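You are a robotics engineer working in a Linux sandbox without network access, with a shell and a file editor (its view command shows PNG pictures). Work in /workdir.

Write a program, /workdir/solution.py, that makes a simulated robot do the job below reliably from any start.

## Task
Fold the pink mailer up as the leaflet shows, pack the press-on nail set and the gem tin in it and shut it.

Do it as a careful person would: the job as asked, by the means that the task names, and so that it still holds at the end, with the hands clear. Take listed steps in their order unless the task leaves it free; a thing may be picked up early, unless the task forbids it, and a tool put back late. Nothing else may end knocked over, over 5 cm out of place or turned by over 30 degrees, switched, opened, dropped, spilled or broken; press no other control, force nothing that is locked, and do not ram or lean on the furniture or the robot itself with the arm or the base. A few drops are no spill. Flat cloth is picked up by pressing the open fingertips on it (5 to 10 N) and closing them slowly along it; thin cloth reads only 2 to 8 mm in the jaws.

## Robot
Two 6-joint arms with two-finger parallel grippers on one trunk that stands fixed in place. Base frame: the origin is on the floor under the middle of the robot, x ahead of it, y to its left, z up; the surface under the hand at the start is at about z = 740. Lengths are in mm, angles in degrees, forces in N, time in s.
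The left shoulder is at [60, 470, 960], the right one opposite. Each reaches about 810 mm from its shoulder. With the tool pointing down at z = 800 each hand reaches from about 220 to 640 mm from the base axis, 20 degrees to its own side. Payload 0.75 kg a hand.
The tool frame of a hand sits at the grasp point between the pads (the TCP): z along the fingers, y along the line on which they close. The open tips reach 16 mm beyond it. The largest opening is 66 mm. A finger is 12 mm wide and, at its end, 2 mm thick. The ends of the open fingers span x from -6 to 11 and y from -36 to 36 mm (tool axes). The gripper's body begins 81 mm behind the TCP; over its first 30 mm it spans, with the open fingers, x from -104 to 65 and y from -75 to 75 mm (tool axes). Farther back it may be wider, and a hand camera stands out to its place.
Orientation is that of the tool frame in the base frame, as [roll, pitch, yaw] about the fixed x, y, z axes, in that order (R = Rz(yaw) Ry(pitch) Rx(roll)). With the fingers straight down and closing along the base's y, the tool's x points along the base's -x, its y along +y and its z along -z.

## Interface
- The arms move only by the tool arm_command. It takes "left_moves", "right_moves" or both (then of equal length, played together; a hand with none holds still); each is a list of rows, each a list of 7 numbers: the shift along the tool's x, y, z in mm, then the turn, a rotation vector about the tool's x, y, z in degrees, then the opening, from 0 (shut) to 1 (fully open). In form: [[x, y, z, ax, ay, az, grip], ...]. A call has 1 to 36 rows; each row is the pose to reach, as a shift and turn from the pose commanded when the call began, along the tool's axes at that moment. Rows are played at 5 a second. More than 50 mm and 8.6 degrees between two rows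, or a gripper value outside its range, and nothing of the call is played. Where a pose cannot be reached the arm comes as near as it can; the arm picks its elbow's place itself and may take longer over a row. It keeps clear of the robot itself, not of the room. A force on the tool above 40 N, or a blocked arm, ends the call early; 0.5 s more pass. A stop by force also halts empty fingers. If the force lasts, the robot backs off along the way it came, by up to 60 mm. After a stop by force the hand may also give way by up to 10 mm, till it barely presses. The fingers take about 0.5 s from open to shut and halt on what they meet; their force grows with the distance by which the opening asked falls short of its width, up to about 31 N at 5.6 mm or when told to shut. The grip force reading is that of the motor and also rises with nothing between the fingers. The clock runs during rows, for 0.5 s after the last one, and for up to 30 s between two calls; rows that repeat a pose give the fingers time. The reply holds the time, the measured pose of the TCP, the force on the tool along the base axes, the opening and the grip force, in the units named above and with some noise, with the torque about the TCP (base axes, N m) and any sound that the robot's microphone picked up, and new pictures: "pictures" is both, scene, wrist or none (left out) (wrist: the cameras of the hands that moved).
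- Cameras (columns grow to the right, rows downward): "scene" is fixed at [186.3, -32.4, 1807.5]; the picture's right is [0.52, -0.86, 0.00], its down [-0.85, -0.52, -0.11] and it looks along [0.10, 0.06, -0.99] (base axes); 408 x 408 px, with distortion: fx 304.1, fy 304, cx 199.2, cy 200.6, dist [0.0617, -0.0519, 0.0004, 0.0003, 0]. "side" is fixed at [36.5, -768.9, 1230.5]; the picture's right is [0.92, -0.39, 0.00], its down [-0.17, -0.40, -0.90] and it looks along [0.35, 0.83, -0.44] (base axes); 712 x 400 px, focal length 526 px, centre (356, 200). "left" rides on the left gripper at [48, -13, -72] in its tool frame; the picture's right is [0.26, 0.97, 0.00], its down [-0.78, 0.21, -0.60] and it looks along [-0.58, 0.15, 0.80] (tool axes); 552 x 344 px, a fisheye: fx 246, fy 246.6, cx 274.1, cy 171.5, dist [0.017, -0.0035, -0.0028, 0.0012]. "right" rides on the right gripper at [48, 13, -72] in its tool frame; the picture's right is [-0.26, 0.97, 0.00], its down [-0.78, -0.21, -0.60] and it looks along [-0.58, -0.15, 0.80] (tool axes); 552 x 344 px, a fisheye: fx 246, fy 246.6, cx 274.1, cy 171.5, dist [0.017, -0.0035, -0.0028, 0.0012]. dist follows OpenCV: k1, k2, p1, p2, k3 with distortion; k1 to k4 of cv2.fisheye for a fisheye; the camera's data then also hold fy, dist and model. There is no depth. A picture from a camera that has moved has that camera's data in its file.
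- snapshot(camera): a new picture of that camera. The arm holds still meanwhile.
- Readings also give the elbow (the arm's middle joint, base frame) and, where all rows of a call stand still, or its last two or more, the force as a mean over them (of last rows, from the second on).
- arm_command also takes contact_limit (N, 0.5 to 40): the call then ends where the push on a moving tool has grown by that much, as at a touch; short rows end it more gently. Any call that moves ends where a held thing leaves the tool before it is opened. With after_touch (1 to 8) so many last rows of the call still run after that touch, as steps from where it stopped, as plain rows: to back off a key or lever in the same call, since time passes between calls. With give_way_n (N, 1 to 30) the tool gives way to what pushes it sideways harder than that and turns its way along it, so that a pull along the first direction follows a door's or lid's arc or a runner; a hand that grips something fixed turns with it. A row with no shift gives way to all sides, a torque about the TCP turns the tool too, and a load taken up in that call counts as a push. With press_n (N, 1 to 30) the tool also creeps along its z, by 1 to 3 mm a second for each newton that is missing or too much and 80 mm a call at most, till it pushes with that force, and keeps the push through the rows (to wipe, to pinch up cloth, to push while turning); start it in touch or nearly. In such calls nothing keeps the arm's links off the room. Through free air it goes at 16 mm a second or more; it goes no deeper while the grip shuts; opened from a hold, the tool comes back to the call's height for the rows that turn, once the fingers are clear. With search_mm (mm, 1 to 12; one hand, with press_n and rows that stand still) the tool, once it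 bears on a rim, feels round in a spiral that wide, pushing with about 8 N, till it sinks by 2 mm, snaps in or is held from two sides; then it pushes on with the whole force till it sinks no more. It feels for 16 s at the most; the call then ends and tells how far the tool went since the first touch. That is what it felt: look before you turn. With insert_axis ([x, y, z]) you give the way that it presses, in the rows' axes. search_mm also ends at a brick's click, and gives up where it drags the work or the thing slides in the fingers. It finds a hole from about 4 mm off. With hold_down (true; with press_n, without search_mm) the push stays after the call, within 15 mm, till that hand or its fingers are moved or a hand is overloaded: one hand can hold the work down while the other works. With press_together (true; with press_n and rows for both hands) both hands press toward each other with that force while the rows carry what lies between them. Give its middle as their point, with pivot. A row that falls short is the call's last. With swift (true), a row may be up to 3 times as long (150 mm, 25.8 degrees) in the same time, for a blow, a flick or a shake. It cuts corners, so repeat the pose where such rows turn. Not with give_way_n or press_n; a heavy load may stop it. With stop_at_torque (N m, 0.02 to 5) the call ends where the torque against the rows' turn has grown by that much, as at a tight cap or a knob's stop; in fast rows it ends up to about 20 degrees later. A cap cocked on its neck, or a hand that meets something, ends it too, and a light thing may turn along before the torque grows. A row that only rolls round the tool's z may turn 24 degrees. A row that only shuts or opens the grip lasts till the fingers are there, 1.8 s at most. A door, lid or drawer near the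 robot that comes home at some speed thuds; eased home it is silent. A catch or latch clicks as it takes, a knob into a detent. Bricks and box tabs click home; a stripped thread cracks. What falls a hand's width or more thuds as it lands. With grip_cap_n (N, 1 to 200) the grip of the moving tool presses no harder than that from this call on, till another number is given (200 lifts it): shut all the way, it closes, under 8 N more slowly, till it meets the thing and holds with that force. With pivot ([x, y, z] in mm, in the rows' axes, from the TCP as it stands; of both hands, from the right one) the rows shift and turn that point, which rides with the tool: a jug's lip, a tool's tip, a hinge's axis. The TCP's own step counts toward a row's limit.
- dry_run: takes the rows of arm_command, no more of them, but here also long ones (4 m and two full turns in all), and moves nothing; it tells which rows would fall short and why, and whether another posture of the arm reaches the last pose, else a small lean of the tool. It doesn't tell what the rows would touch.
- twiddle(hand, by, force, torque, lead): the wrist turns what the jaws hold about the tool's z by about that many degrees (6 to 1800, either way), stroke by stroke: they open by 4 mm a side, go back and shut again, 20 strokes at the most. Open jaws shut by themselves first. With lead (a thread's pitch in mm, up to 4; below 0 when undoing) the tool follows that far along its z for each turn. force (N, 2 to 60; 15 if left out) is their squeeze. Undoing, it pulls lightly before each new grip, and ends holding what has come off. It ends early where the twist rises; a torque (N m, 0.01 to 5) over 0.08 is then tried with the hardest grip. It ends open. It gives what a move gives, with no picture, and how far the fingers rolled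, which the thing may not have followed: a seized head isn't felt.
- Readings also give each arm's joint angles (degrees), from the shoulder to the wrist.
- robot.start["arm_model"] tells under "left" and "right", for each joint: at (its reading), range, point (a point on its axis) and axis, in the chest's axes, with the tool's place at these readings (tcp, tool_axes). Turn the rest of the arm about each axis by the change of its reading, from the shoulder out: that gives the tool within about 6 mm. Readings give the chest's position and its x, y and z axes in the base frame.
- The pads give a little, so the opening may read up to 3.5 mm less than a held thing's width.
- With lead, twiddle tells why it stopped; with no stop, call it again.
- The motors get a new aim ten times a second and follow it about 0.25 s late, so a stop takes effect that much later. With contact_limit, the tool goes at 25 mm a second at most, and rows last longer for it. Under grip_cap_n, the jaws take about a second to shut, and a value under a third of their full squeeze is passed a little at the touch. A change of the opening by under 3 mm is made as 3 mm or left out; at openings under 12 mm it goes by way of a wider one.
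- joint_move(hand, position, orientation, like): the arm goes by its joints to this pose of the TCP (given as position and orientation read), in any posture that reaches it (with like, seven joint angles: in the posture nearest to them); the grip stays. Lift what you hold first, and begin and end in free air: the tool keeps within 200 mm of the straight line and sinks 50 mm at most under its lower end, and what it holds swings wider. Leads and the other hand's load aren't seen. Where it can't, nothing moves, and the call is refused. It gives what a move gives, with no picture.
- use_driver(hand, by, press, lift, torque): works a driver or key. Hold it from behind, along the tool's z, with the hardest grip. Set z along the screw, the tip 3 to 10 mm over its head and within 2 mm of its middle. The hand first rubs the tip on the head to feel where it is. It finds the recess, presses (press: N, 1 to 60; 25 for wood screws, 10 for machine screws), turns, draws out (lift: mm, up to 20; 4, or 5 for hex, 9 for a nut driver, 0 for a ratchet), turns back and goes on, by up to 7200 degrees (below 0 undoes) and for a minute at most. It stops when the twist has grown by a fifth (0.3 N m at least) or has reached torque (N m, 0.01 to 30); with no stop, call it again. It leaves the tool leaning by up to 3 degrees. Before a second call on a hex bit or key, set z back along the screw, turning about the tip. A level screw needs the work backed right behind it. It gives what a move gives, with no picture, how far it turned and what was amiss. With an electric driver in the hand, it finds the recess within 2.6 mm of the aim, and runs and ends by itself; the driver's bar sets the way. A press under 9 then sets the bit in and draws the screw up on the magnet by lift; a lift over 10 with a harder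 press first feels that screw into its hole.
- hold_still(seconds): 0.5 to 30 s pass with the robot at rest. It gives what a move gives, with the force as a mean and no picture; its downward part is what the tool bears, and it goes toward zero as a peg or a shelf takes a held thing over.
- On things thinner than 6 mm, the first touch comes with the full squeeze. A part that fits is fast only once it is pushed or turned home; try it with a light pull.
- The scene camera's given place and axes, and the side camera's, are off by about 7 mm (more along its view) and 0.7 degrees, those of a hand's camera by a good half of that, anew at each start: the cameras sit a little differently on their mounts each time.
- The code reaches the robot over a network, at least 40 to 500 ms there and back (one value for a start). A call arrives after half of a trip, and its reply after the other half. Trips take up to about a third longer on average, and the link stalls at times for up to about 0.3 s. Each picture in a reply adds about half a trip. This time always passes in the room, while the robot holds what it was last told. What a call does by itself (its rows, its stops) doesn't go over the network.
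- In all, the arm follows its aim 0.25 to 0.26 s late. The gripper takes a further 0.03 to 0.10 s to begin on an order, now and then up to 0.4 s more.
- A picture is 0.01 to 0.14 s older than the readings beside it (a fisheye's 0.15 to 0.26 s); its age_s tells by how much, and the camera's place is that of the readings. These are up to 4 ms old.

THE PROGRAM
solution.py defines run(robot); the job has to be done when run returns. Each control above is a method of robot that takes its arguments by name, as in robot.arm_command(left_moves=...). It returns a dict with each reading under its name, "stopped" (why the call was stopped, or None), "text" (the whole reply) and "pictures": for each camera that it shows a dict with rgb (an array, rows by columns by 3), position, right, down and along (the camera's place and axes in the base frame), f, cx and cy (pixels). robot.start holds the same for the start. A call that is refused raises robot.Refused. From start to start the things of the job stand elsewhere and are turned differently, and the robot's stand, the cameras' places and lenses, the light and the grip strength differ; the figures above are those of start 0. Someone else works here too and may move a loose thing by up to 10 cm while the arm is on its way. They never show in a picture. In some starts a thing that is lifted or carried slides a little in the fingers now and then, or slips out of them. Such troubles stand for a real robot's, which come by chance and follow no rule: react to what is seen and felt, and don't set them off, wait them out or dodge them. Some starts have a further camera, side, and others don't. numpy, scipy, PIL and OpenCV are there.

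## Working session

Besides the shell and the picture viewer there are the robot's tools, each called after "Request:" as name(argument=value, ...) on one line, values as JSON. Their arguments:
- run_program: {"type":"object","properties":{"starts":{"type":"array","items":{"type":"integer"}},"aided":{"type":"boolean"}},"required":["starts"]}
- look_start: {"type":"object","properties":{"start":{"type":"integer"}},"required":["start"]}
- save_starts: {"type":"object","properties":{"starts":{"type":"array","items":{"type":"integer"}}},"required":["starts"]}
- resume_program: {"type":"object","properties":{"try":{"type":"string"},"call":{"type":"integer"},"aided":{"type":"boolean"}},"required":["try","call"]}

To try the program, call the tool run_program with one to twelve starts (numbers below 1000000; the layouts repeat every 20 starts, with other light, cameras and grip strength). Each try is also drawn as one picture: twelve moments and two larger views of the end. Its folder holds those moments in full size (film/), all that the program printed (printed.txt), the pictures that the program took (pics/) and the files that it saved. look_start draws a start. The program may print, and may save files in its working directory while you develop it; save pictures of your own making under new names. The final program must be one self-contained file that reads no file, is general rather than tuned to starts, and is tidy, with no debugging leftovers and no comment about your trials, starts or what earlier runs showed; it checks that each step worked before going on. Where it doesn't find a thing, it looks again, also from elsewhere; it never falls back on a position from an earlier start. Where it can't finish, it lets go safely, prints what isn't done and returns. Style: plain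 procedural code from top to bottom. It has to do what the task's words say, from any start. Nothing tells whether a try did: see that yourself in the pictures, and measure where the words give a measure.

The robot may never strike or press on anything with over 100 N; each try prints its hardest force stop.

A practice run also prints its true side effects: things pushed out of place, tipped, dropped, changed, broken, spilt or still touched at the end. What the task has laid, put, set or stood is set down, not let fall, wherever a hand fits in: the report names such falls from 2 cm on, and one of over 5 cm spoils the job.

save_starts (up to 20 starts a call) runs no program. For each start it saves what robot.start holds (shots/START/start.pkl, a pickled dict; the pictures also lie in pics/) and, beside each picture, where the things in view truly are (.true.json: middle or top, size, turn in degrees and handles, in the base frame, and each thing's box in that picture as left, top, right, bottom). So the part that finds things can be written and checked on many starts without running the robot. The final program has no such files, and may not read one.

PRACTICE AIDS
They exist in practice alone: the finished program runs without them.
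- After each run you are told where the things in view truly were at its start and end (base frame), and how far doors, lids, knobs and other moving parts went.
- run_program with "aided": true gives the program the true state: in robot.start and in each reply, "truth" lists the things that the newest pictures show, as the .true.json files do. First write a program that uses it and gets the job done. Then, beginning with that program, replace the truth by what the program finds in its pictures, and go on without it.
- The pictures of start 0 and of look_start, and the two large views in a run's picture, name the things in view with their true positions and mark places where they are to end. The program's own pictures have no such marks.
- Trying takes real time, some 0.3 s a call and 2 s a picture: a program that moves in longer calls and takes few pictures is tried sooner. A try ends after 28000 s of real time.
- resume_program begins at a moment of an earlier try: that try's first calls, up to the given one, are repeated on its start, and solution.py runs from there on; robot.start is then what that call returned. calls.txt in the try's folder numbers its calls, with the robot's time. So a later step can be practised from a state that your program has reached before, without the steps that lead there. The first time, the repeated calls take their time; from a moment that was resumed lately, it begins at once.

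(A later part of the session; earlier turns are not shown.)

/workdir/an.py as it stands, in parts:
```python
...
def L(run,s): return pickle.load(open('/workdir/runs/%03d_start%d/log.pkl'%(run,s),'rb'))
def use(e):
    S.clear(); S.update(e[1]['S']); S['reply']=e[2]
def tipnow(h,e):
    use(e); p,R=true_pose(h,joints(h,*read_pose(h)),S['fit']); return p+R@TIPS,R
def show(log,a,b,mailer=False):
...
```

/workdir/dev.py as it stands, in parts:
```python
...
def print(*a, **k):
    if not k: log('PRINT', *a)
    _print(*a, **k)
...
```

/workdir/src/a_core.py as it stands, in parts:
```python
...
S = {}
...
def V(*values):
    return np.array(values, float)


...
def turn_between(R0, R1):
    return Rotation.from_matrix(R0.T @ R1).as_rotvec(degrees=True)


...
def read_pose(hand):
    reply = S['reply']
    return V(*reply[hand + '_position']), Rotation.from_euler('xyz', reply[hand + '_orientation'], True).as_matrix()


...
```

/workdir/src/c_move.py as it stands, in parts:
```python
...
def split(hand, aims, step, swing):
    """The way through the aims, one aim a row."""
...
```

```bash
cd /workdir && cat src/e_items.py dev.py an.py pv.py lg x2.py ed.py; ls
```

```text
# ---------------------------------------------------------------- the nail set and the gem tin

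WIDTH = {'nail set': 54, 'gem tin': 48}
RADIUS = {'nail set': 52, 'gem tin': 24}
AHEAD = {'nail set': 5, 'gem tin': 1}       # how far beyond an item's middle the fingertips take it


def spot(item):
    """Looks for an item on the table, from the scene camera first and then from the hands."""
    stand_aside()
    found = find_item(take('scene'), item, MIDDLE, 560)
    for y, hand in itertools.product((400, 470, 320, 220), HANDS):
        if found:
            break
        travel(hand, dict(aside(hand), p=V(350, y * SIDE[hand], TABLE + 160)), 150)
        found = find_item(take(hand), item, (350, (y - 100) * SIDE[hand]), 260)
    if not found:
        raise Unfinished(f'the {item} is not to be seen')
    return found


def grip_aim(hand, item, place, heading):
    """The grip across an item that the arm reaches with ease, clear of the robot's stand."""
    options = []
    for yaw in heading + np.arange(0, 360, 180 if item == 'nail set' else 15):
        aim = aim_at(V(*place, TABLE + 5) + Rz(yaw) @ V(AHEAD[item], 0, 0), Rz(yaw) @ Ry(-15) @ lean(hand, 0, 180), 66)
        q = joints_for(hand, aim)
        housing = (aim['p'] + aim['R'] @ V(-108, 0, -125))[0] - 22
        strain = max(0, 190 - housing) + max(0, abs(q[5]) - 160) + max(0, q[2] - 145) + max(0, 25 - q[4])
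        options.append((100 * strain + q[5], aim))
    return min(options, key=lambda option: option[0])[1]


def holds(hand, item):
    return abs(S['reply'][hand + '_opening'] + 1 - WIDTH[item]) < 4


def close_on(hand, aim):
    move(hand, [slowly(dict(aim, gap=0), 1), slowly(dict(aim, gap=0), 5)], grip_cap_n=10)


def pick_up(hand, item, found):
    """Takes an item from the table, looking at it again from right above."""
    for _ in range(2 * TRIES):
        aim = grip_aim(hand, item, *found)
        nearby = np.linalg.norm(aim['p'] - S['aim'][hand]['p']) < 120
        travel(hand, shifted(aim, z=45), 50 if nearby else 130)
        again = find_item(take(hand), item, found[0], 150)
        moved = not again or np.linalg.norm(again[0] - found[0]) > 12 or abs((again[1] - found[1] + 90) % 180 - 90) > 12
        found = again or spot(item)
        if moved:
            continue
        aim = grip_aim(hand, item, *found)
        move(hand, route(hand, shifted(aim, z=25), 25) + [aim], 12)
        if tip_height(hand) < 12:
            close_on(hand, aim)
            if holds(hand, item):
                return
        move(hand, [slowly(aim, 3), shifted(aim, z=45)], 15, grip_cap_n=200)
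    raise Unfinished(f'the {item} cannot be picked up')


def let_go(hand):
    aim = dict(S['aim'][hand], gap=66)
    move(hand, [slowly(aim, 4), shifted(aim, z=60)], 20, grip_cap_n=200)


def make_room(item, middle):
    """Sets an item aside if it lies where the flaps and the hands need the table, to both sides of y = middle."""
    for _ in range(TRIES):
        place, heading = spot(item)
        hand = 'left' if place[1] > 0 else 'right'
        if abs(place[1] - middle) - RADIUS[item] > 258:
            return
        pick_up(hand, item, (place, heading))
        aim = S['aim'][hand]
        goal = dict(aim, p=V(np.clip(aim['p'][0], 310, 380), middle + SIDE[hand] * (285 + RADIUS[item]), aim['p'][2]))
        try:
            move(hand, [shifted(aim, z=12), shifted(goal, z=12), goal], 15, carrying=True)
        except Stopped:
            pass
        let_go(hand)
    raise Unfinished(f'the {item} cannot be moved out of the way')


def in_box(hand, x, y, z, gap=0):
    """The grip on an item over the floor, leaning clear of the lid and the side wall; z is its lowest edge."""
    roll = Rx(10 * SIDE[hand])
    return at(V(x, y, z + 7.7) + roll @ V(0, 0, 5), roll @ Ry(-15) @ lean(hand, 0, 180), gap)


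def put_in(hand, item, y):
    """Carries the held item over the side wall and sets it on the floor, the nail set against the back wall."""
    s = SIDE[hand]
    move(hand, [shifted(S['aim'][hand], z=20)], 15, carrying=True)
    travel(hand, in_box(hand, -10, 250 * s, 15), 25, carrying=True)
    look(OTHER[hand])
    move(hand, [in_box(hand, -10, 190 * s, 78), in_box(hand, -5, y, 78), in_box(hand, 6, y, 78)], carrying=True)
    seen = find_item(take(hand), item, S['aim'][hand]['p'], 70, TABLE + tip_height(hand) + 12)
    if not seen or not holds(hand, item):
        raise Stopped('the item slipped')
    x = 6 + np.clip(1 - in_mailer(seen[0])[0], -8, 8)
    snug = x + (7 if item == 'nail set' else 0)
    move(hand, [in_box(hand, x, y, 76), in_box(hand, x, y, 4), in_box(hand, snug, y, 2), in_box(hand, snug, y, -1)], 10,
         carrying=True)
    gap = WIDTH[item] + 7
    move(hand, [slowly(in_box(hand, snug, y, -1, gap), 4), in_box(hand, snug - 2, y, 15, gap),
                in_box(hand, 4, y, 80, gap), in_box(hand, -5, y, 85, 66)], 15, grip_cap_n=200)


def lies_inside(hand, item):
    """Looks into the mailer from above; gives the item's place on its floor, or None."""
    travel(hand, in_box(hand, -5, 30 * SIDE[hand], 85, 66), 95)
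    seen = find_item(take(hand), item, (fold('x'), fold('y')), 110, TABLE + 20)
    move(hand, [shifted(S['aim'][hand], -10, 190 * SIDE[hand], 20)])
    return in_mailer(seen[0]) if seen and np.all(abs(in_mailer(seen[0])) < (45, 75)) else None


def pack(item):
    for _ in attempts(lambda: item in S['packed'], f'the {item} is not in the mailer'):
        found = spot(item)
        hand = 'left' if found[0][1] > 0 else 'right'
        pick_up(hand, item, found)
        put_in(hand, item, 35 * SIDE[hand])
        place = lies_inside(hand, item)
        if place is not None:
            S['packed'][item] = place
        look(*HANDS)




# ================================================================ development harness
import pickle, copy, glob, traceback, time
np.set_printoptions(precision=1, suppress=True, linewidth=200)
D = {'n': 0, 'log': [], 'T': {}, 'marks': []}
def log(*a):
    with open('log.txt', 'a') as f: print(*a, file=f)
def fm(v, d=0): return '(' + ' '.join('%.*f' % (d, x) for x in v) + ')'
TN = {'front': 'front wall', 'back': 'back wall', 'lid': 'lid', 'tuck': 'tuck flap'}
def tname(n): return 'pink mailer ' + TN.get(n, n.replace('wing', 'lid wing'))
def short(n): return ''.join(w[0] for w in n.split()) + ('i' if 'wing' in n else '')
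def state(): return copy.deepcopy({k: v for k, v in S.items() if k not in ('robot', 'reply')})
class Spy:
    def __init__(s, robot): s.r = robot; s.start = robot.start; s.Refused = robot.Refused
    def __getattr__(s, name):
        def f(**kw):
            r = getattr(s.r, name)(**kw); D['n'] += 1
            for t in r.get('truth') or []: D['T'][t['name']] = t
            D['log'].append((name, dict(n=D['n'], S=state(), kw=kw), r))
            if r.get('stopped'): log(D['n'], 'STOP', r['stopped'][:110])
            for l in r['text'].split('\n'):
                if 'out of reach' in l: log(D['n'], 'SHORT', l[:10], l[58:130]); break
                if 'heard' in l: log(D['n'], l)
            return r
        return f
def truth_line():
    T = D['T']; f = S['fit']; m = T.get('pink mailer')
    if not m: return fm([f['x'], f['y'], f['yaw']]) + ' ' + ' '.join('%s=%.0f' % (short(n), f[n]) for n in S['bent'])
    o = fm([f['x'], f['y'], f['yaw']]) + 'e' + fm([f['x'] - m['centre'][0], f['y'] - m['centre'][1], f['yaw'] - m['yaw'] - 90], 1) + (' TILT%d' % m['tilt'] if m['tilt'] else '')
    for n in PANELS:
        t = T.get(tname(n))
        if t and (abs(t['now'] - f.get(n, 0)) > 3 or n in D.get('show', ())): o += ' %s=%.0f/%.0f' % (short(n), f.get(n, 0), t['now'])
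    return o
def wrap(name, after):
    inner = globals()[name]
    def f(*a, **k):
        r = inner(*a, **k); after(r, *a, **k); return r
    globals()[name] = f
def _measure(r, views, expected):
    D['show'] = list(expected); log(D['n'], 'see' if r else 'LOST', ''.join(v['camera'][0] for v in views), truth_line(), 'd%.2f' % doubt(views, S['fit']))
def _learn(r, view):
    if not r or D.get('verbose'): log(D['n'], 'learn', view['camera'], r)
def _cal(r, *a):
    log(D['n'], 'cal', truth_line(), *[c[0] + fm(errors(S['fit'], c)[:6 if c == 'scene' else 18], 1) for c in ('scene',) + HANDS])
wrap('measure', _measure); wrap('learn', _learn); wrap('calibrate', _cal)
def mark(tag):
    D['marks'].append((tag, D['n'], state())); log(D['n'], '##', tag, 't=%.0f' % S['reply']['time'])
def restore(robot, run, n):
    d = pickle.load(open(glob.glob('/workdir/runs/%s/marks.pkl' % run)[0], 'rb'))
    S.update([m for m in d if m[1] == n][-1][2]); S['robot'] = robot; S['reply'] = robot.start; D['n'] = n
real_run = globals().get('run')
def run(robot):
    spy = Spy(robot); D['log'].append(('start', dict(n=0), robot.start))
    for t in robot.start.get('truth') or []: D['T'][t['name']] = t
    try: (globals().get('main') or real_run)(spy)
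    except Exception: log(traceback.format_exc()[-900:])
    pickle.dump(D['log'], open('log.pkl', 'wb')); pickle.dump(D['marks'], open('marks.pkl', 'wb'))
def _persist(step, *a):
    mark(step.__name__ + ' ' + ' '.join(map(str, a))); return real_persist(step, *a)
real_persist = persist; persist = _persist
def _item(r, view, item, near, within, top=TABLE + 17):
    t = [t for k, t in D['T'].items() if item in k and 'goal' not in k]
    if t: log(D['n'], 'item', view['camera'][0], item[:4], fm(t[0]['centre']), r and 'e' + fm(r[0] - t[0]['centre'][:2], 1) + ('a%.0f' % ((r[1] - t[0]['yaw'] + 90) % 180 - 90) if item == 'nail set' else ''))
wrap('find_item', _item)
_print = print
def print(*a, **k):
    if not k: log('PRINT', *a)
    _print(*a, **k)
def restore_at(robot, run, n):
    l = pickle.load(open('/workdir/runs/%s/log.pkl' % run, 'rb'))
    k = [i for i, e in enumerate(l) if e[1]['n'] == n][0]
    S.update(l[k][1]['S']); 
    if k + 1 < len(l) and l[k][0] == 'snapshot':
        for key in ('fit', 'bent', 'spread'): S[key] = l[k + 1][1]['S'][key]
    S['robot'] = robot; S['reply'] = robot.start; D['n'] = n
def tipnow(h):
    p, R = true_pose(h, joints(h, *read_pose(h)), S['fit']); return p + R @ TIPS
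def tell(tag=''):
    MR, Mt = placing(S['fit'])
    log(D['n'], tag, *['%s%s e%s F%s g%.0f' % (h[0], fm(MR.T @ (tipnow(h) - Mt)), fm(MR.T @ (tipnow(h) - S['aim'][h]['p']), 1), fm(MR.T @ S['reply'][h + '_force']), S['reply'][h + '_opening']) for h in HANDS])
def see(tag='', *cams):
    for c in cams or ('scene',):
        try: S['robot'].snapshot(camera=c)
        except Exception: pass
    T = D['T']; m = T['pink mailer']; MR, Mt = placing(S['fit'])
    o = ' '.join('%s=%.0f' % (short(n), T[tname(n)]['now']) for n in PANELS if tname(n) in T and n != 'floor' and abs(T[tname(n)]['now']) > 1.5)
    log(D['n'], tag, *['%s%s e%s F%s' % (h[0].upper(), fm(MR.T @ (tipnow(h) - Mt)), fm(MR.T @ (tipnow(h) - S['aim'][h]['p'])), fm(MR.T @ S['reply'][h + '_force'])) for h in D.get('hands', HANDS)], '|', o, '|', fm(m['centre']), m['yaw'] + 90, m['tilt'] or '')
import pickle, glob, sys, numpy as np
from tools import *
np.set_printoptions(precision=1, suppress=True, linewidth=200)
src=''.join(open(f).read() for f in sorted(glob.glob('/workdir/src/*.py')))
exec(src)
def L(run,s): return pickle.load(open('/workdir/runs/%03d_start%d/log.pkl'%(run,s),'rb'))
def use(e):
    S.clear(); S.update(e[1]['S']); S['reply']=e[2]
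def tipnow(h,e):
    use(e); p,R=true_pose(h,joints(h,*read_pose(h)),S['fit']); return p+R@TIPS,R
def show(log,a,b,mailer=False):
    for e in log[a:b+1]:
        if e[0]!='arm_command': print(e[1]['n'],e[0]); continue
        r=e[2]; o='%d t%.0f'%(e[1]['n'],r['time'])
        for h in HANDS:
            p,R=tipnow(h,e); A=S['aim'][h]; MR,Mt=placing(S['fit']) if mailer else (np.eye(3),V(0,0,740))
            o+=' |%s%2d aim%s err%s F%s g%.0f'%(h[0],len(e[1]['kw'].get(h+'_moves',[])),np.round(MR.T@(A['p']-Mt)).astype(int),MR.T@(p-A['p']),np.round(MR.T@r[h+'_force']).astype(int),r[h+'_opening'])
        print(o, r['stopped'] or '')
import sys,glob
from tools import *
# pv.py run cam first last cols scale [x0 y0 x1 y1]
run,cam,a,b,cols,scale=sys.argv[1],sys.argv[2],int(sys.argv[3]),int(sys.argv[4]),int(sys.argv[5]),float(sys.argv[6])
d=glob.glob('/workdir/runs/%s*'%run)[0]
l=pickle.load(open(d+'/log.pkl','rb')); ims=[]
for e in l:
    if a<=e[1]['n']<=b:
        for c,p in (e[2].get('pictures') or {}).items():
            if c in cam.split(','):
                im=p['rgb'].copy()
                if len(sys.argv)>7: x0,y0,x1,y1=map(int,sys.argv[7:11]); im=im[y0:y1,x0:x1].copy()
                im=cv2.resize(im,None,fx=scale,fy=scale,interpolation=cv2.INTER_CUBIC if scale>1 else cv2.INTER_AREA)
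                cv2.putText(im,str(e[1]['n']),(3,14),0,0.5,(255,255,0),1); ims.append(im)
sheet(ims,cols,'/workdir/t.png')
#!/usr/bin/env python3
import sys,glob,re
drop=sys.argv[2] if len(sys.argv)>2 and sys.argv[2] else 'NOTHING'
first=int(sys.argv[3]) if len(sys.argv)>3 else 0
for d in sorted(glob.glob('/workdir/runs/%s*'%(sys.argv[1]+('' if '_' in sys.argv[1] else '_start')))):
    print('==',d.split('/')[-1]); out=[]; last=None
    for l in open(d+'/log.txt'):
        l=l.rstrip(); l=re.sub(r' s\(.*','',l); l=re.sub(r'\(the readings are from.*|stopped in |\(1 is at the shoulder\)| on the tool passed its limit','',l)
        n=l.split(' ')[0]
        if re.search(drop,l) or (n.isdigit() and int(n)<first) or re.match(r'\s+[~^]+$',l): continue
        k=re.sub(r'[\d.]+','',l)[:52] if 'SHORT' in l else None
        if k and k==last: out[-1][1]+=1; continue
        last=k; out.append([l[:200],1])
    if len(out)>70: out=out[:40]+[['...',1]]+out[-30:]
    for l,n in out: print(l+(' x%d'%n if n>1 else ''))
def main(robot):
    restore(robot,'053_start11',136); lid_hand=S['lid hand']
    persist(raise_front, OTHER[lid_hand])
    persist(raise_back, lid_hand)
    persist(drag, WORKPLACE)
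    for hand in HANDS: persist(fold_ears, hand)
    persist(stand_upright, lid_hand)
    mark('side'); fold_side('left', False)
    mark('side'); fold_side('right', True)
    mark('end')
def sub(f,a,b):
    f='/workdir/src/'+f.replace('.py','')+'.py'; s=open(f).read(); assert s.count(a)==1,(f,s.count(a),a); open(f,'w').write(s.replace(a,b))
def redef(f,name,text):
    import re
    f='/workdir/src/'+f.replace('.py','')+'.py'; s=open(f).read(); a=s.index('def %s('%name)
    m=re.search(r'\n\n\n',s[a:]); b=a+m.start() if m else len(s)
    text=text.strip('\n')
    open(f,'w').write(s[:a]+text+s[b:] if text else s[:a]+s[b+3:])
an.py
cal0.py
dev.py
e1.py
e10.py
e11.py
e12.py
e13.py
e14.py
e15.py
e16.py
e17.py
e18.py
e19.py
e2.py
e20.py
e21.py
e22.py
e23.py
e24.py
e25.py
e26.py
e27.py
e28.py
e29.py
e3.py
e30.py
e31.py
e32.py
e33.py
e34.py
e35.py
e36.py
e37.py
e38.py
e39.py
e4.py
e40.py
e5.py
e6.py
e7.py
ed.py
fake.py
fit0.py
fit3.pkl
fk.py
g.py
geom.py
jt.py
kin.py
lg
lib0.py
lib1.py
lib2.py
lib3.py
lib4.py
lib5.py
lib6.py
mail.py
mk
outl.npz
outl.py
p1.py
p2.py
p3.py
p4.py
pics
pv.py
q1.py
runs
shots
solution.py
src
start0
stiff.py
t.png
t1.py
tail.py
tools.py
v
vw.py
x1.py
x2.py
```

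```bash
cd /workdir && ./lg 073 '' 283; python3 -c "
from an import *
l=L(73,11)
idx=[i for i,e in enumerate(l) if e[1]['n'] in (301,340)]
print(idx)
show(l,idx[0],idx[-1] if len(idx)>1 else len(l),True)
"
```

```text
== 073_start11
283 ## stand_upright right t=773
289 see sr (404 -6 -1)e(-0.9 1.7 0.6) lfe=98/92 rbe=92/100 d0.00
300 see sr (403 -7 -1)e(-2.3 1.2 0.6) f=92/91 b=91/93 lfe=98/92 rbe=92/100 d0.00
301 ## side t=824
306 see sl (404 -7 -1)e(-1.9 0.8 0.7) lfe=98/92 rbe=92/100 d0.01
315 see sl (409 -9 -3)e(-2.5 1.3 0.5) lfe=98/92 low=26/54 lwt=18/23 liw=0/8 rbe=92/100 d0.02
319 see sl (410 -6 -3)e(-2.4 2.6 0.7) lfe=98/92 low=27/54 lwt=19/14 liw=0/8 rbe=92/100 d0.01
324 see sl (410 -7 -3)e(-2.4 1.8 0.6) lfe=98/92 low=26/54 lwt=19/14 liw=0/8 rbe=92/100 d0.01
330 pinched L(-5 84 4) e(-8 -3 -11) F(6 -11 0) R(14 -91 3) e(4 -4 -1) F(-3 -3 22) | f=81 b=82 lfe=90 lbe=90 low=90 lwt=69 liw=111 lwi=11 rfe=96 rbe=100 | (417 -11 741) -6.0
333 pushed L(-5 84 4) e(-8 -3 -6) F(-0 -3 20) R(14 -91 2) e(4 -4 -2) F(-2 -4 21) | f=81 b=82 lfe=90 lbe=90 low=90 lwt=69 liw=111 lwi=11 rfe=96 rbe=100 | (417 -11 741) -6.0
337 opened L(-6 88 3) e(-9 3 -11) F(-7 7 1) R(14 -91 3) e(4 -3 -1) F(-3 -3 21) | f=80 b=82 lfe=89 lbe=89 low=88 lwt=63 liw=95 lwi=11 rfe=96 rbe=100 | (417 -11 741) -6.0
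341 see sl (416 -7 -6)e(-0.8 4.3 0.3) l=2/-1 lfe=98/89 lbe=99/89 low=52/51 lwt=68/44 liw=92/65 lwi=0/6 rbe=92/100 d0.02
Traceback (most recent call last):
  File "solution.py", line 1409, in run
    try: (globals().get('main') or real_run)(spy)
  File "solution.py", line 1449, in main
    mark('side'); fold_side('left', False)
  File "solution.py", line 1186, in fold_side
    for attempt in attempts(lambda: S['clicks'] > other_done, f'the {hand} tab does not click home'):
  File "solution.py", line 1303, in attempts
    raise Unfinished(complaint)
<run_path>.Unfinished: the left tab does not click home

[165, 204]
301 t824 |l10 aim[-34 197  64] err[-4.8  3.9 -6.2] F[ 7 -3 -7] g0 |r 0 aim[   1 -239  135] err[-2.2 -0.7 -0.4] F[-6 -3  0] g66 
302 t830 |l 0 aim[-34 197  64] err[-7.1  5.  -6.3] F[ 5 -3 -5] g0 |r30 aim[  0 -28  26] err[-2.2 -2.1  0. ] F[0 2 3] g0 
303 t833 |l 0 aim[-34 197  64] err[-7.4  5.1 -6.2] F[ 5 -2 -4] g0 |r11 aim[ 10 -28   4] err[ 0.6 -4.2 -2.1] F[-5 -7 22] g0 
304 t838 |l18 aim[  0 240 135] err[-5.2  3.  -8.4] F[ 1  1 -7] g66 |r 0 aim[ 10 -28   4] err[ 0.7 -4.2 -2.1] F[-5 -4 23] g0 
305 snapshot
306 snapshot
307 t843 |l21 aim[-24 186  20] err[-7.5  3.7 -6.9] F[ 1 -2  4] g66 |r 0 aim[  9 -28   4] err[ 0.8 -4.2 -2.1] F[-4 -4 22] g0 
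308 t845 |l 6 aim[-24 186   0] err[-7.6  4.   2.1] F[-7  7 26] g66 |r 0 aim[  9 -28   4] err[ 1.  -4.2 -2.2] F[-4 -3 21] g0 
309 t848 |l15 aim[-24 179   8] err[-7.9 -1.2 -5.2] F[ 5  3 -4] g66 |r15 aim[  9 -28   4] err[ 1.  -4.1 -2.1] F[-2 -5 26] g0 
310 t850 |l 8 aim[-24 157  51] err[ -6.7  10.6 -13.4] F[-3  8 -4] g66 |r 8 aim[  9 -28   4] err[ 1.  -4.  -2.1] F[ 0  0 26] g0 
311 t854 |l14 aim[-13  70 110] err[  5.3  30.4 -22.3] F[-12  25   0] g52 |r14 aim[  9 -28   4] err[ 3.8 -6.3 -2. ] F[-2 -3 25] g0 
312 t856 |l 9 aim[-24 187 144] err[ -4.3   4.4 -10.7] F[-2  1 -5] g50 |r 0 aim[  9 -28   4] err[ 3.9 -6.2 -1.9] F[-2 -2 24] g0 
313 t861 |l21 aim[  0 240 135] err[-4.2  1.7 -6.3] F[ 4 -3 -1] g65 |r 0 aim[  9 -28   4] err[ 3.9 -6.1 -1.9] F[-1 -3 25] g0 
314 snapshot
315 snapshot
316 t865 |l 0 aim[-14 241 135] err[-4.6  1.9 -6.5] F[ 2 -1 -1] g65 |r12 aim[ -5 -26 134] err[-2.  -2.3 -4.2] F[ 1 -1 -6] g0 
317 t866 |l 5 aim[  0 240 135] err[-6.4  2.1 -8.9] F[-9  3  0] g65 |r 0 aim[ -5 -26 134] err[-1.8 -2.2 -3.5] F[ 0  0 -5] g0 
318 snapshot
319 snapshot
320 t871 |l 0 aim[  0 238 135] err[-5.7  2.  -8.4] F[-7  3  0] g65 |r16 aim[  0 -88  26] err[-0.8 -1.2  1.4] F[1 1 3] g66 
321 t873 |l 0 aim[  0 238 135] err[-5.3  1.9 -8.3] F[-6  2  0] g65 |r10 aim[ 10 -88   4] err[ 0.9 -2.4 -1.6] F[-7 -8 21] g66 
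322 t875 |l 5 aim[  0 240 135] err[-4.7  1.2 -8.2] F[-2  0 -1] g65 |r 0 aim[ 10 -88   4] err[ 0.9 -2.5 -1.6] F[-5 -8 21] g66 
323 snapshot
324 snapshot
325 t882 |l28 aim[ -2 217  26] err[-5.2  3.1 -7.1] F[ 2 -1  4] g0 |r 0 aim[ 10 -87   4] err[ 1.  -2.4 -1.6] F[-6 -7 22] g65 
326 t884 |l 9 aim[-2 96 98] err[  6.1  29.4 -17.7] F[-10  21   2] g0 |r 0 aim[ 10 -87   4] err[ 3.8 -4.6 -1.1] F[-4 -7 20] g65 
327 t888 |l17 aim[ 3 71 10] err[-6.4  1.3 -8.9] F[-4  5  5] g39 |r 0 aim[ 10 -87   4] err[ 3.8 -4.4 -1.5] F[-2 -5 21] g65 
328 t891 |l12 aim[ 3 87 15] err[ -7.9  -2.8 -10.7] F[  6 -11   0] g9 |r 0 aim[ 10 -87   4] err[ 3.5 -3.6 -1.5] F[-3 -3 22] g66 
329 snapshot
330 snapshot
331 t893 |l 6 aim[ 3 87 10] err[-7.7 -2.8 -5.8] F[ 0 -3 20] g8 |r 0 aim[ 10 -87   4] err[ 3.7 -3.6 -1.6] F[-2 -4 21] g66 
332 snapshot
333 snapshot
334 hold_still
335 t900 |l 7 aim[ 3 85 14] err[ -8.8   3.3 -10.8] F[-7  7  1] g60 |r 0 aim[ 10 -87   4] err[ 3.6 -3.4 -1.5] F[-3 -3 21] g65 
336 snapshot
337 snapshot
338 t903 |l 8 aim[  3 195 119] err[-3.1  3.3 -9.4] F[ 9 -7 -2] g60 |r 0 aim[ 10 -87   4] err[ 3.6 -3.4 -1.5] F[-2 -3 22] g65 
339 t907 |l20 aim[  0 240 135] err[-4.9  1.7 -7.9] F[10 -4 -2] g66 |r 0 aim[ 10 -87   4] err[ 3.7 -3.5 -1.5] F[-2 -3 21] g65 
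340 snapshot
```

```bash
cd /workdir && python3 pv.py 073 scene,left,right 300 336 5 0.7; ls runs/073_start11 runs/073_start11/film
```

```text
runs/073_start11:
calls.txt
film
film.png
log.pkl
log.txt
marks.pkl
pics
printed.txt
solution.py

runs/073_start11/film:
00_334s.png
01_384s.png
02_433s.png
03_492s.png
04_554s.png
05_593s.png
06_692s.png
07_744s.png
08_820s.png
09_867s.png
10_893s.png
11_940s.png
```

View /workdir/t.png

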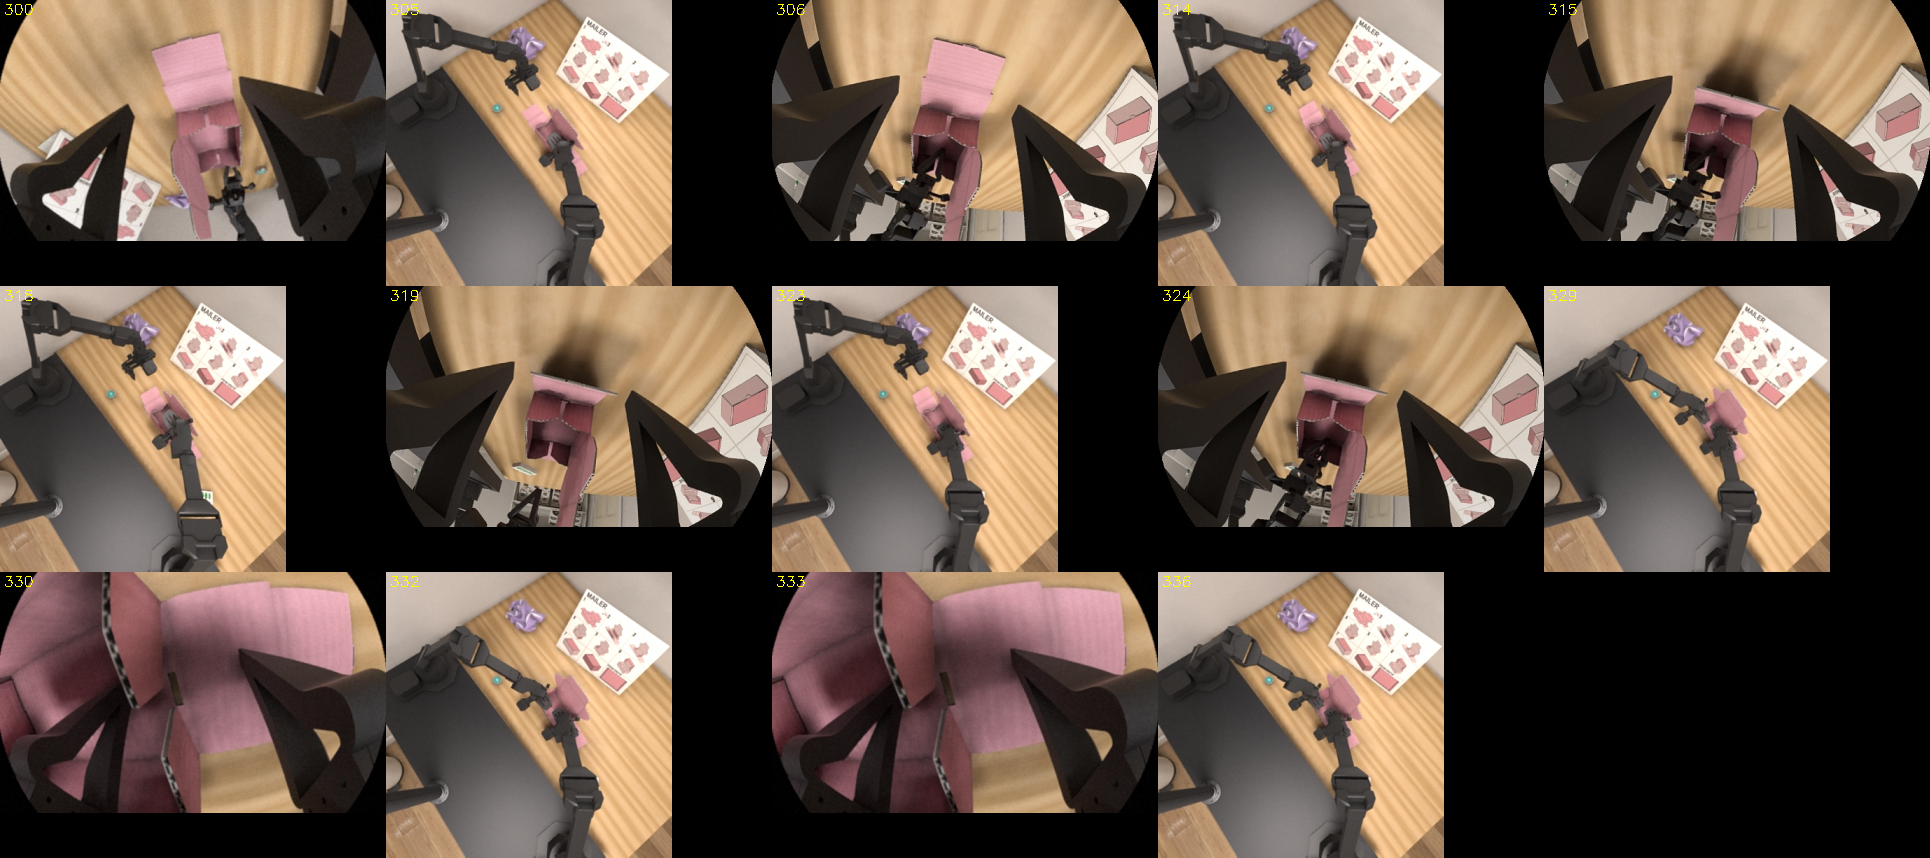

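```bash
cd /workdir && python3 -c "
from an import *
l=L(73,11)
for e in l[1:]:
    if e[0]=='snapshot': continue
    r=e[2]; o='%d %s'%(e[1]['n'],e[0][:5])
    use(e)
    p,R=tipnow('left',e); A=S['aim']['left']
    F=r['left_force']
    if e[0]!='arm_command' or 'left_moves' in e[1]['kw']:
        t=[x for x in r['text'].split('\n') if 'reach' in x or 'meet' in x]
        if e[1]['n']>205 and e[1]['n']<300: print(o,len(e[1]['kw'].get('left_moves',[])),(A['p']-V(0,0,740)).round(),p-A['p'],turn_between(A['R'],R),S['adrift'] or '',r['stopped'] or '',t and t[0][:150] or '')
"
```

```text
210 arm_c 10 [389. 189.  64.] [-0.4 -2.1  1.6] [ 0.4  0.1 -0. ]   
211 arm_c 19 [418. 163.  25.] [-2.2 -1.9 -0.7] [0.3 0.2 0.1]   
212 arm_c 8 [418. 163.   3.] [-3.1 -1.2 -1.1] [0.1 0.4 0. ]   
213 arm_c 15 [390. 175.  25.] [-3.2 -3.7  0.7] [0.4 0.5 0.4]   
214 arm_c 19 [390. 240. 135.] [-2.4  0.2  0.5] [ 0.4 -0.   0.1]   
220 arm_c 5 [397. 238. 135.] [-3.7 -0.7 -0.5] [ 0.4 -0.2  0.8]   
223 arm_c 36 [497. 124.  49.] [-48.   90.   61.6] [  7.2 -17.3 124.9]   
224 arm_c 33 [497. 124.  49.] [-2.8 -5.2  0.1] [-0.2 -0.4  0.3]   
225 arm_c 3 [491.  92.  17.] [-2.8 -3.4  0.4] [-0.1 -0.2  0.5]   
226 arm_c 27 [438.  45.  16.] [ 0.2 -1.4  0.6] [ 0.3  0.1 -0.1]   
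227 hold_ 0 [438.  45.  16.] [ 0.2 -2.1  0.7] [ 0.2  0.1 -0.1]   
228 arm_c 8 [402. 136.  60.] [1.3 0.2 0.4] [-0.2  0.1 -0.1]   
229 arm_c 36 [343. 239. 135.] [ 20.3 -16.8 -11.5] [ 19.1  -6.2 -94.1]   
230 arm_c 21 [343. 239. 135.] [-0.  -0.9  1.9] [-0.2 -0.5  0.3]   
233 arm_c 25 [294. 138.  45.] [-1.5 -0.8  1.5] [ 0.1  0.1 -0. ]   
234 arm_c 3 [298. 106.  14.] [ 0.4 -1.6  1.4] [ 0.2 -0.   0. ]   
235 arm_c 26 [346.  47.  17.] [3.1 3.2 0.3] [ 0.3 -0.1 -0.3]   
236 hold_ 0 [346.  47.  17.] [3.2 2.8 0.2] [ 0.3 -0.  -0.3]   
237 arm_c 9 [382. 137.  68.] [-0.8 -1.4  0.4] [0.4 0.1 0.2]   
238 arm_c 21 [452. 237. 135.] [-0.9 -1.4 -1.2] [ 0.3 -0.5  0. ]   
242 arm_c 30 [393.  26.  26.] [16.  20.5 70.6] [ 1.6  0.  -1.8]   left hand out of reach, approached as far as the arm can: row 29 (row 29: the arm would meet the other arm; short by 34.0 mm and 0.0 degrees)
243 arm_c 2 [393.  26.  26.] [16.1 20.3 70.6] [ 1.6  0.  -1.8] {'left'}  left hand out of reach, approached as far as the arm can: row 1 (row 1: the arm would meet the other arm; short by 40.0 mm and 1.0 degrees)
244 arm_c 12 [403.  26.   4.] [ 6.2 20.4 92.6] [ 1.6  0.  -1.8] {'left'}  left hand out of reach, approached as far as the arm can: row 1 (row 1: the arm would meet the other arm; short by 44.0 mm and 1.0 degrees)
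245 arm_c 11 [403.  26.   4.] [ 6.3 20.3 92.6] [ 1.6  0.  -1.8] {'left'}  left hand out of reach, approached as far as the arm can: row 1 (row 1: the arm would meet the other arm; short by 46.0 mm and 1.0 degrees)
246 arm_c 10 [403.  26.   4.] [ 6.4 20.2 92.6] [ 1.6  0.  -1.8] {'left'}  left hand out of reach, approached as far as the arm can: row 1 (row 1: the arm would meet the other arm; short by 49.0 mm and 1.0 degrees)
247 arm_c 10 [403.  26.   4.] [ 6.5 20.3 92.5] [ 1.6  0.1 -1.8] {'left'}  left hand out of reach, approached as far as the arm can: row 1 (row 1: the arm would meet the other arm; short by 33.0 mm and 1.0 degrees)
248 arm_c 9 [403.  26.   4.] [ 6.6 20.2 92.5] [ 1.6  0.1 -1.8] {'left'}  left hand out of reach, approached as far as the arm can: row 1 (row 1: the arm would meet the other arm; short by 35.0 mm and 1.0 degrees)
249 arm_c 8 [403.  26.   4.] [ 6.6 20.1 92.5] [ 1.6  0.1 -1.8] {'left'}  left hand out of reach, approached as far as the arm can: row 1 (row 1: the arm would meet the other arm; short by 37.0 mm and 1.0 degrees)
250 arm_c 7 [403.  26.   4.] [ 6.7 19.9 92.6] [ 1.5  0.1 -1.8] {'left'}  left hand out of reach, approached as far as the arm can: row 1 (row 1: the arm would meet the other arm; short by 36.0 mm and 1.0 degrees)
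251 arm_c 6 [403.  26.   4.] [ 6.8 19.8 92.6] [ 1.5  0.1 -1.8] {'left'}  left hand out of reach, approached as far as the arm can: row 1 (row 1: the arm would meet the other arm; short by 40.0 mm and 1.0 degrees)
252 arm_c 5 [403.  26.   4.] [ 6.8 19.8 92.6] [ 1.5  0.1 -1.8] {'left'}  left hand out of reach, approached as far as the arm can: row 1 (row 1: the arm would meet the other arm; short by 42.0 mm and 1.0 degrees)
253 arm_c 12 [394.  62. 192.] [-16.7 -16.2  -4.6] [-0.8 -0.8  1.9] {'left'}  
254 arm_c 27 [400. 400. 190.] [ -7.4 -20.   -7.1] [ 0.2 -1.1  2.4] {'left'}  
255 arm_c 10 [398. 238. 135.] [-11.4 -22.6  -3.7] [ 0.7 -0.6  2.3] {'left'}  
256 joint 0 [398. 238. 135.] [-1.  -3.7 -5.2] [ 0.2 -0.  -0.1] {'left'}  
260 arm_c 21 [394.  27.  26.] [-5.1  4.5 -9. ] [ 1.2 -0.9  0.3]   
261 arm_c 11 [404.  27.   4.] [-4.9  0.1 -2. ] [ 0.3 -0.8  0.2]   
269 hold_ 0 [404.  27.   4.] [-4.5  0.  -2.1] [ 0.2 -0.8  0.1]   
278 hold_ 0 [404.  27.   4.] [-4.   0.7 -2.3] [ 0.2 -0.7  0.1]   
283 arm_c 11 [394.  27. 114.] [ -5.2   4.  -15.8] [ 1.4 -1.5  0. ]   
284 arm_c 36 [372. 131.  26.] [-1.7 66.8 76.3] [-5.3  2.8 24.7]   
285 arm_c 9 [372. 131.  26.] [-7.8  4.5 -8.5] [-1.1  0.8 -0.6]   
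286 arm_c 11 [382. 131.   4.] [-5.   0.6 -3. ] [-0.2  0.8 -0.1]   
296 arm_c 12 [382. 131.   4.] [-4.6  0.3 -3.1] [-0.4  0.6  0.2]   
297 arm_c 7 [382. 131.   4.] [-4.6  0.3 -3.1] [-0.5  0.6  0.2]   
```

```bash
cd /workdir && python3 -c "
from an import *
l=L(73,11)
E={e[1]['n']:e for e in l}
use(E[256]); print(E[256][2]['text'][:600]); print(E[256][1]['kw'])
pr,Rr=read_pose('left'); pt,Rt=S['told']['left']; print(pr-pt,turn_between(Rt,Rr))
for n in (260,283,285,301,304,307,312,313,317,322,325,338,339):
    use(E[n]); nx=E[n+1][1]['S']['told']['left']; p,R=nx
    pc=pr+Rr@Rt.T@(p-pt); Rc=Rr@Rt.T@R
    P,Q=tipnow('left',E[n]); A=S['aim']['left']
    print(n,'pred',pc-p,turn_between(R,Rc),'seen',P-A['p'],turn_between(A['R'],Q))
"; grep -n "joint_move" *.py | head -20
```

```text
time: 692.1
left_position: [399.7, 233.7, 886.7]
left_orientation: [-179.8, 13.1, 90.5]
left_force: [3.0, -1.8, 2.2]
left_ft_torque: [-0.07, 0.06, 0.02]
left_opening: 66.0
left_finger_force: 0.0
left_joint angles: [29.3, 14.5, 0.0, 106.4, 14.2, 53.6, -68.1]
left_elbow: [175.9, 404.9, 1234.9]
right_position: [387.7, -241.6, 891.3]
right_orientation: [-177.7, 12.1, -89.8]
right_force: [-4.9, -4.6, 0.5]
right_ft_torque: [-0.03, 0.13, 0.13]
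right_opening: 66.0
right_finger_force: 0.0
right_joint angles: [30.3, 10.8, 0.0, 110.8, 11.9, 50.9, -66.6]
right_elbow: [158.9, -411.9, 1243.9]
chest position
{'hand': 'left', 'position': [401.193679358285, 233.99227211043998, 891.1047494354186], 'orientation': [179.93635468366787, 13.314988454521355, 90.63335122615227]}
[-1.5 -0.3 -4.4] [0.3 0.2 0.1]
260 pred [-2.7  0.2 -5.1] [ 0.1 -0.3  0.2] seen [-5.1  4.5 -9. ] [ 1.2 -0.9  0.3]
283 pred [-2.3 -0.2 -5.1] [ 0.1 -0.3  0.2] seen [ -5.2   4.  -15.8] [ 1.4 -1.5  0. ]
285 pred [-2.3  0.3 -4.6] [-0.2  0.3 -0. ] seen [-7.8  4.5 -8.5] [-1.1  0.8 -0.6]
301 pred [-1.9  0.1 -4.4] [-0.2  0.3 -0. ] seen [-4.7  4.  -6.2] [-0.5  0.8 -0.6]
304 pred [-1.5 -0.4 -4.5] [0.3 0.2 0.1] seen [-5.1  3.2 -8.4] [ 1.6  0.8 -0.3]
307 pred [-2.2  0.2 -4.5] [ 0.2 -0.3  0.2] seen [-7.4  3.9 -6.9] [ 0.8 -1.   0.4]
312 pred [-1.6 -0.3 -4.5] [ 0.2 -0.3  0.2] seen [ -4.2   4.5 -10.7] [ 1.  -1.2 -0.1]
313 pred [-1.5 -0.3 -4.4] [0.3 0.2 0.1] seen [-4.1  1.8 -6.3] [ 0.8  0.4 -0.5]
317 pred [-1.5 -0.4 -4.5] [0.3 0.2 0.1] seen [-6.3  2.5 -8.9] [ 1.6  0.6 -0.4]
322 pred [-1.5 -0.4 -4.5] [0.3 0.2 0.1] seen [-4.6  1.4 -8.2] [ 1.5  0.6 -0.2]
325 pred [-2.1  0.1 -4.5] [ 0.1 -0.3  0.2] seen [-5.   3.4 -7.1] [ 0.7 -0.9 -0.3]
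338 pred [-1.7 -0.3 -4.7] [ 0.1 -0.3  0.2] seen [-2.9  3.4 -9.4] [ 1.  -1.1 -0.3]
339 pred [-1.5 -0.4 -4.5] [0.3 0.2 0.1] seen [-4.8  2.  -7.9] [ 1.2  0.7 -0.4]
solution.py:557:        S['reply'] = S['robot'].joint_move(hand=hand, position=p.tolist(),
```

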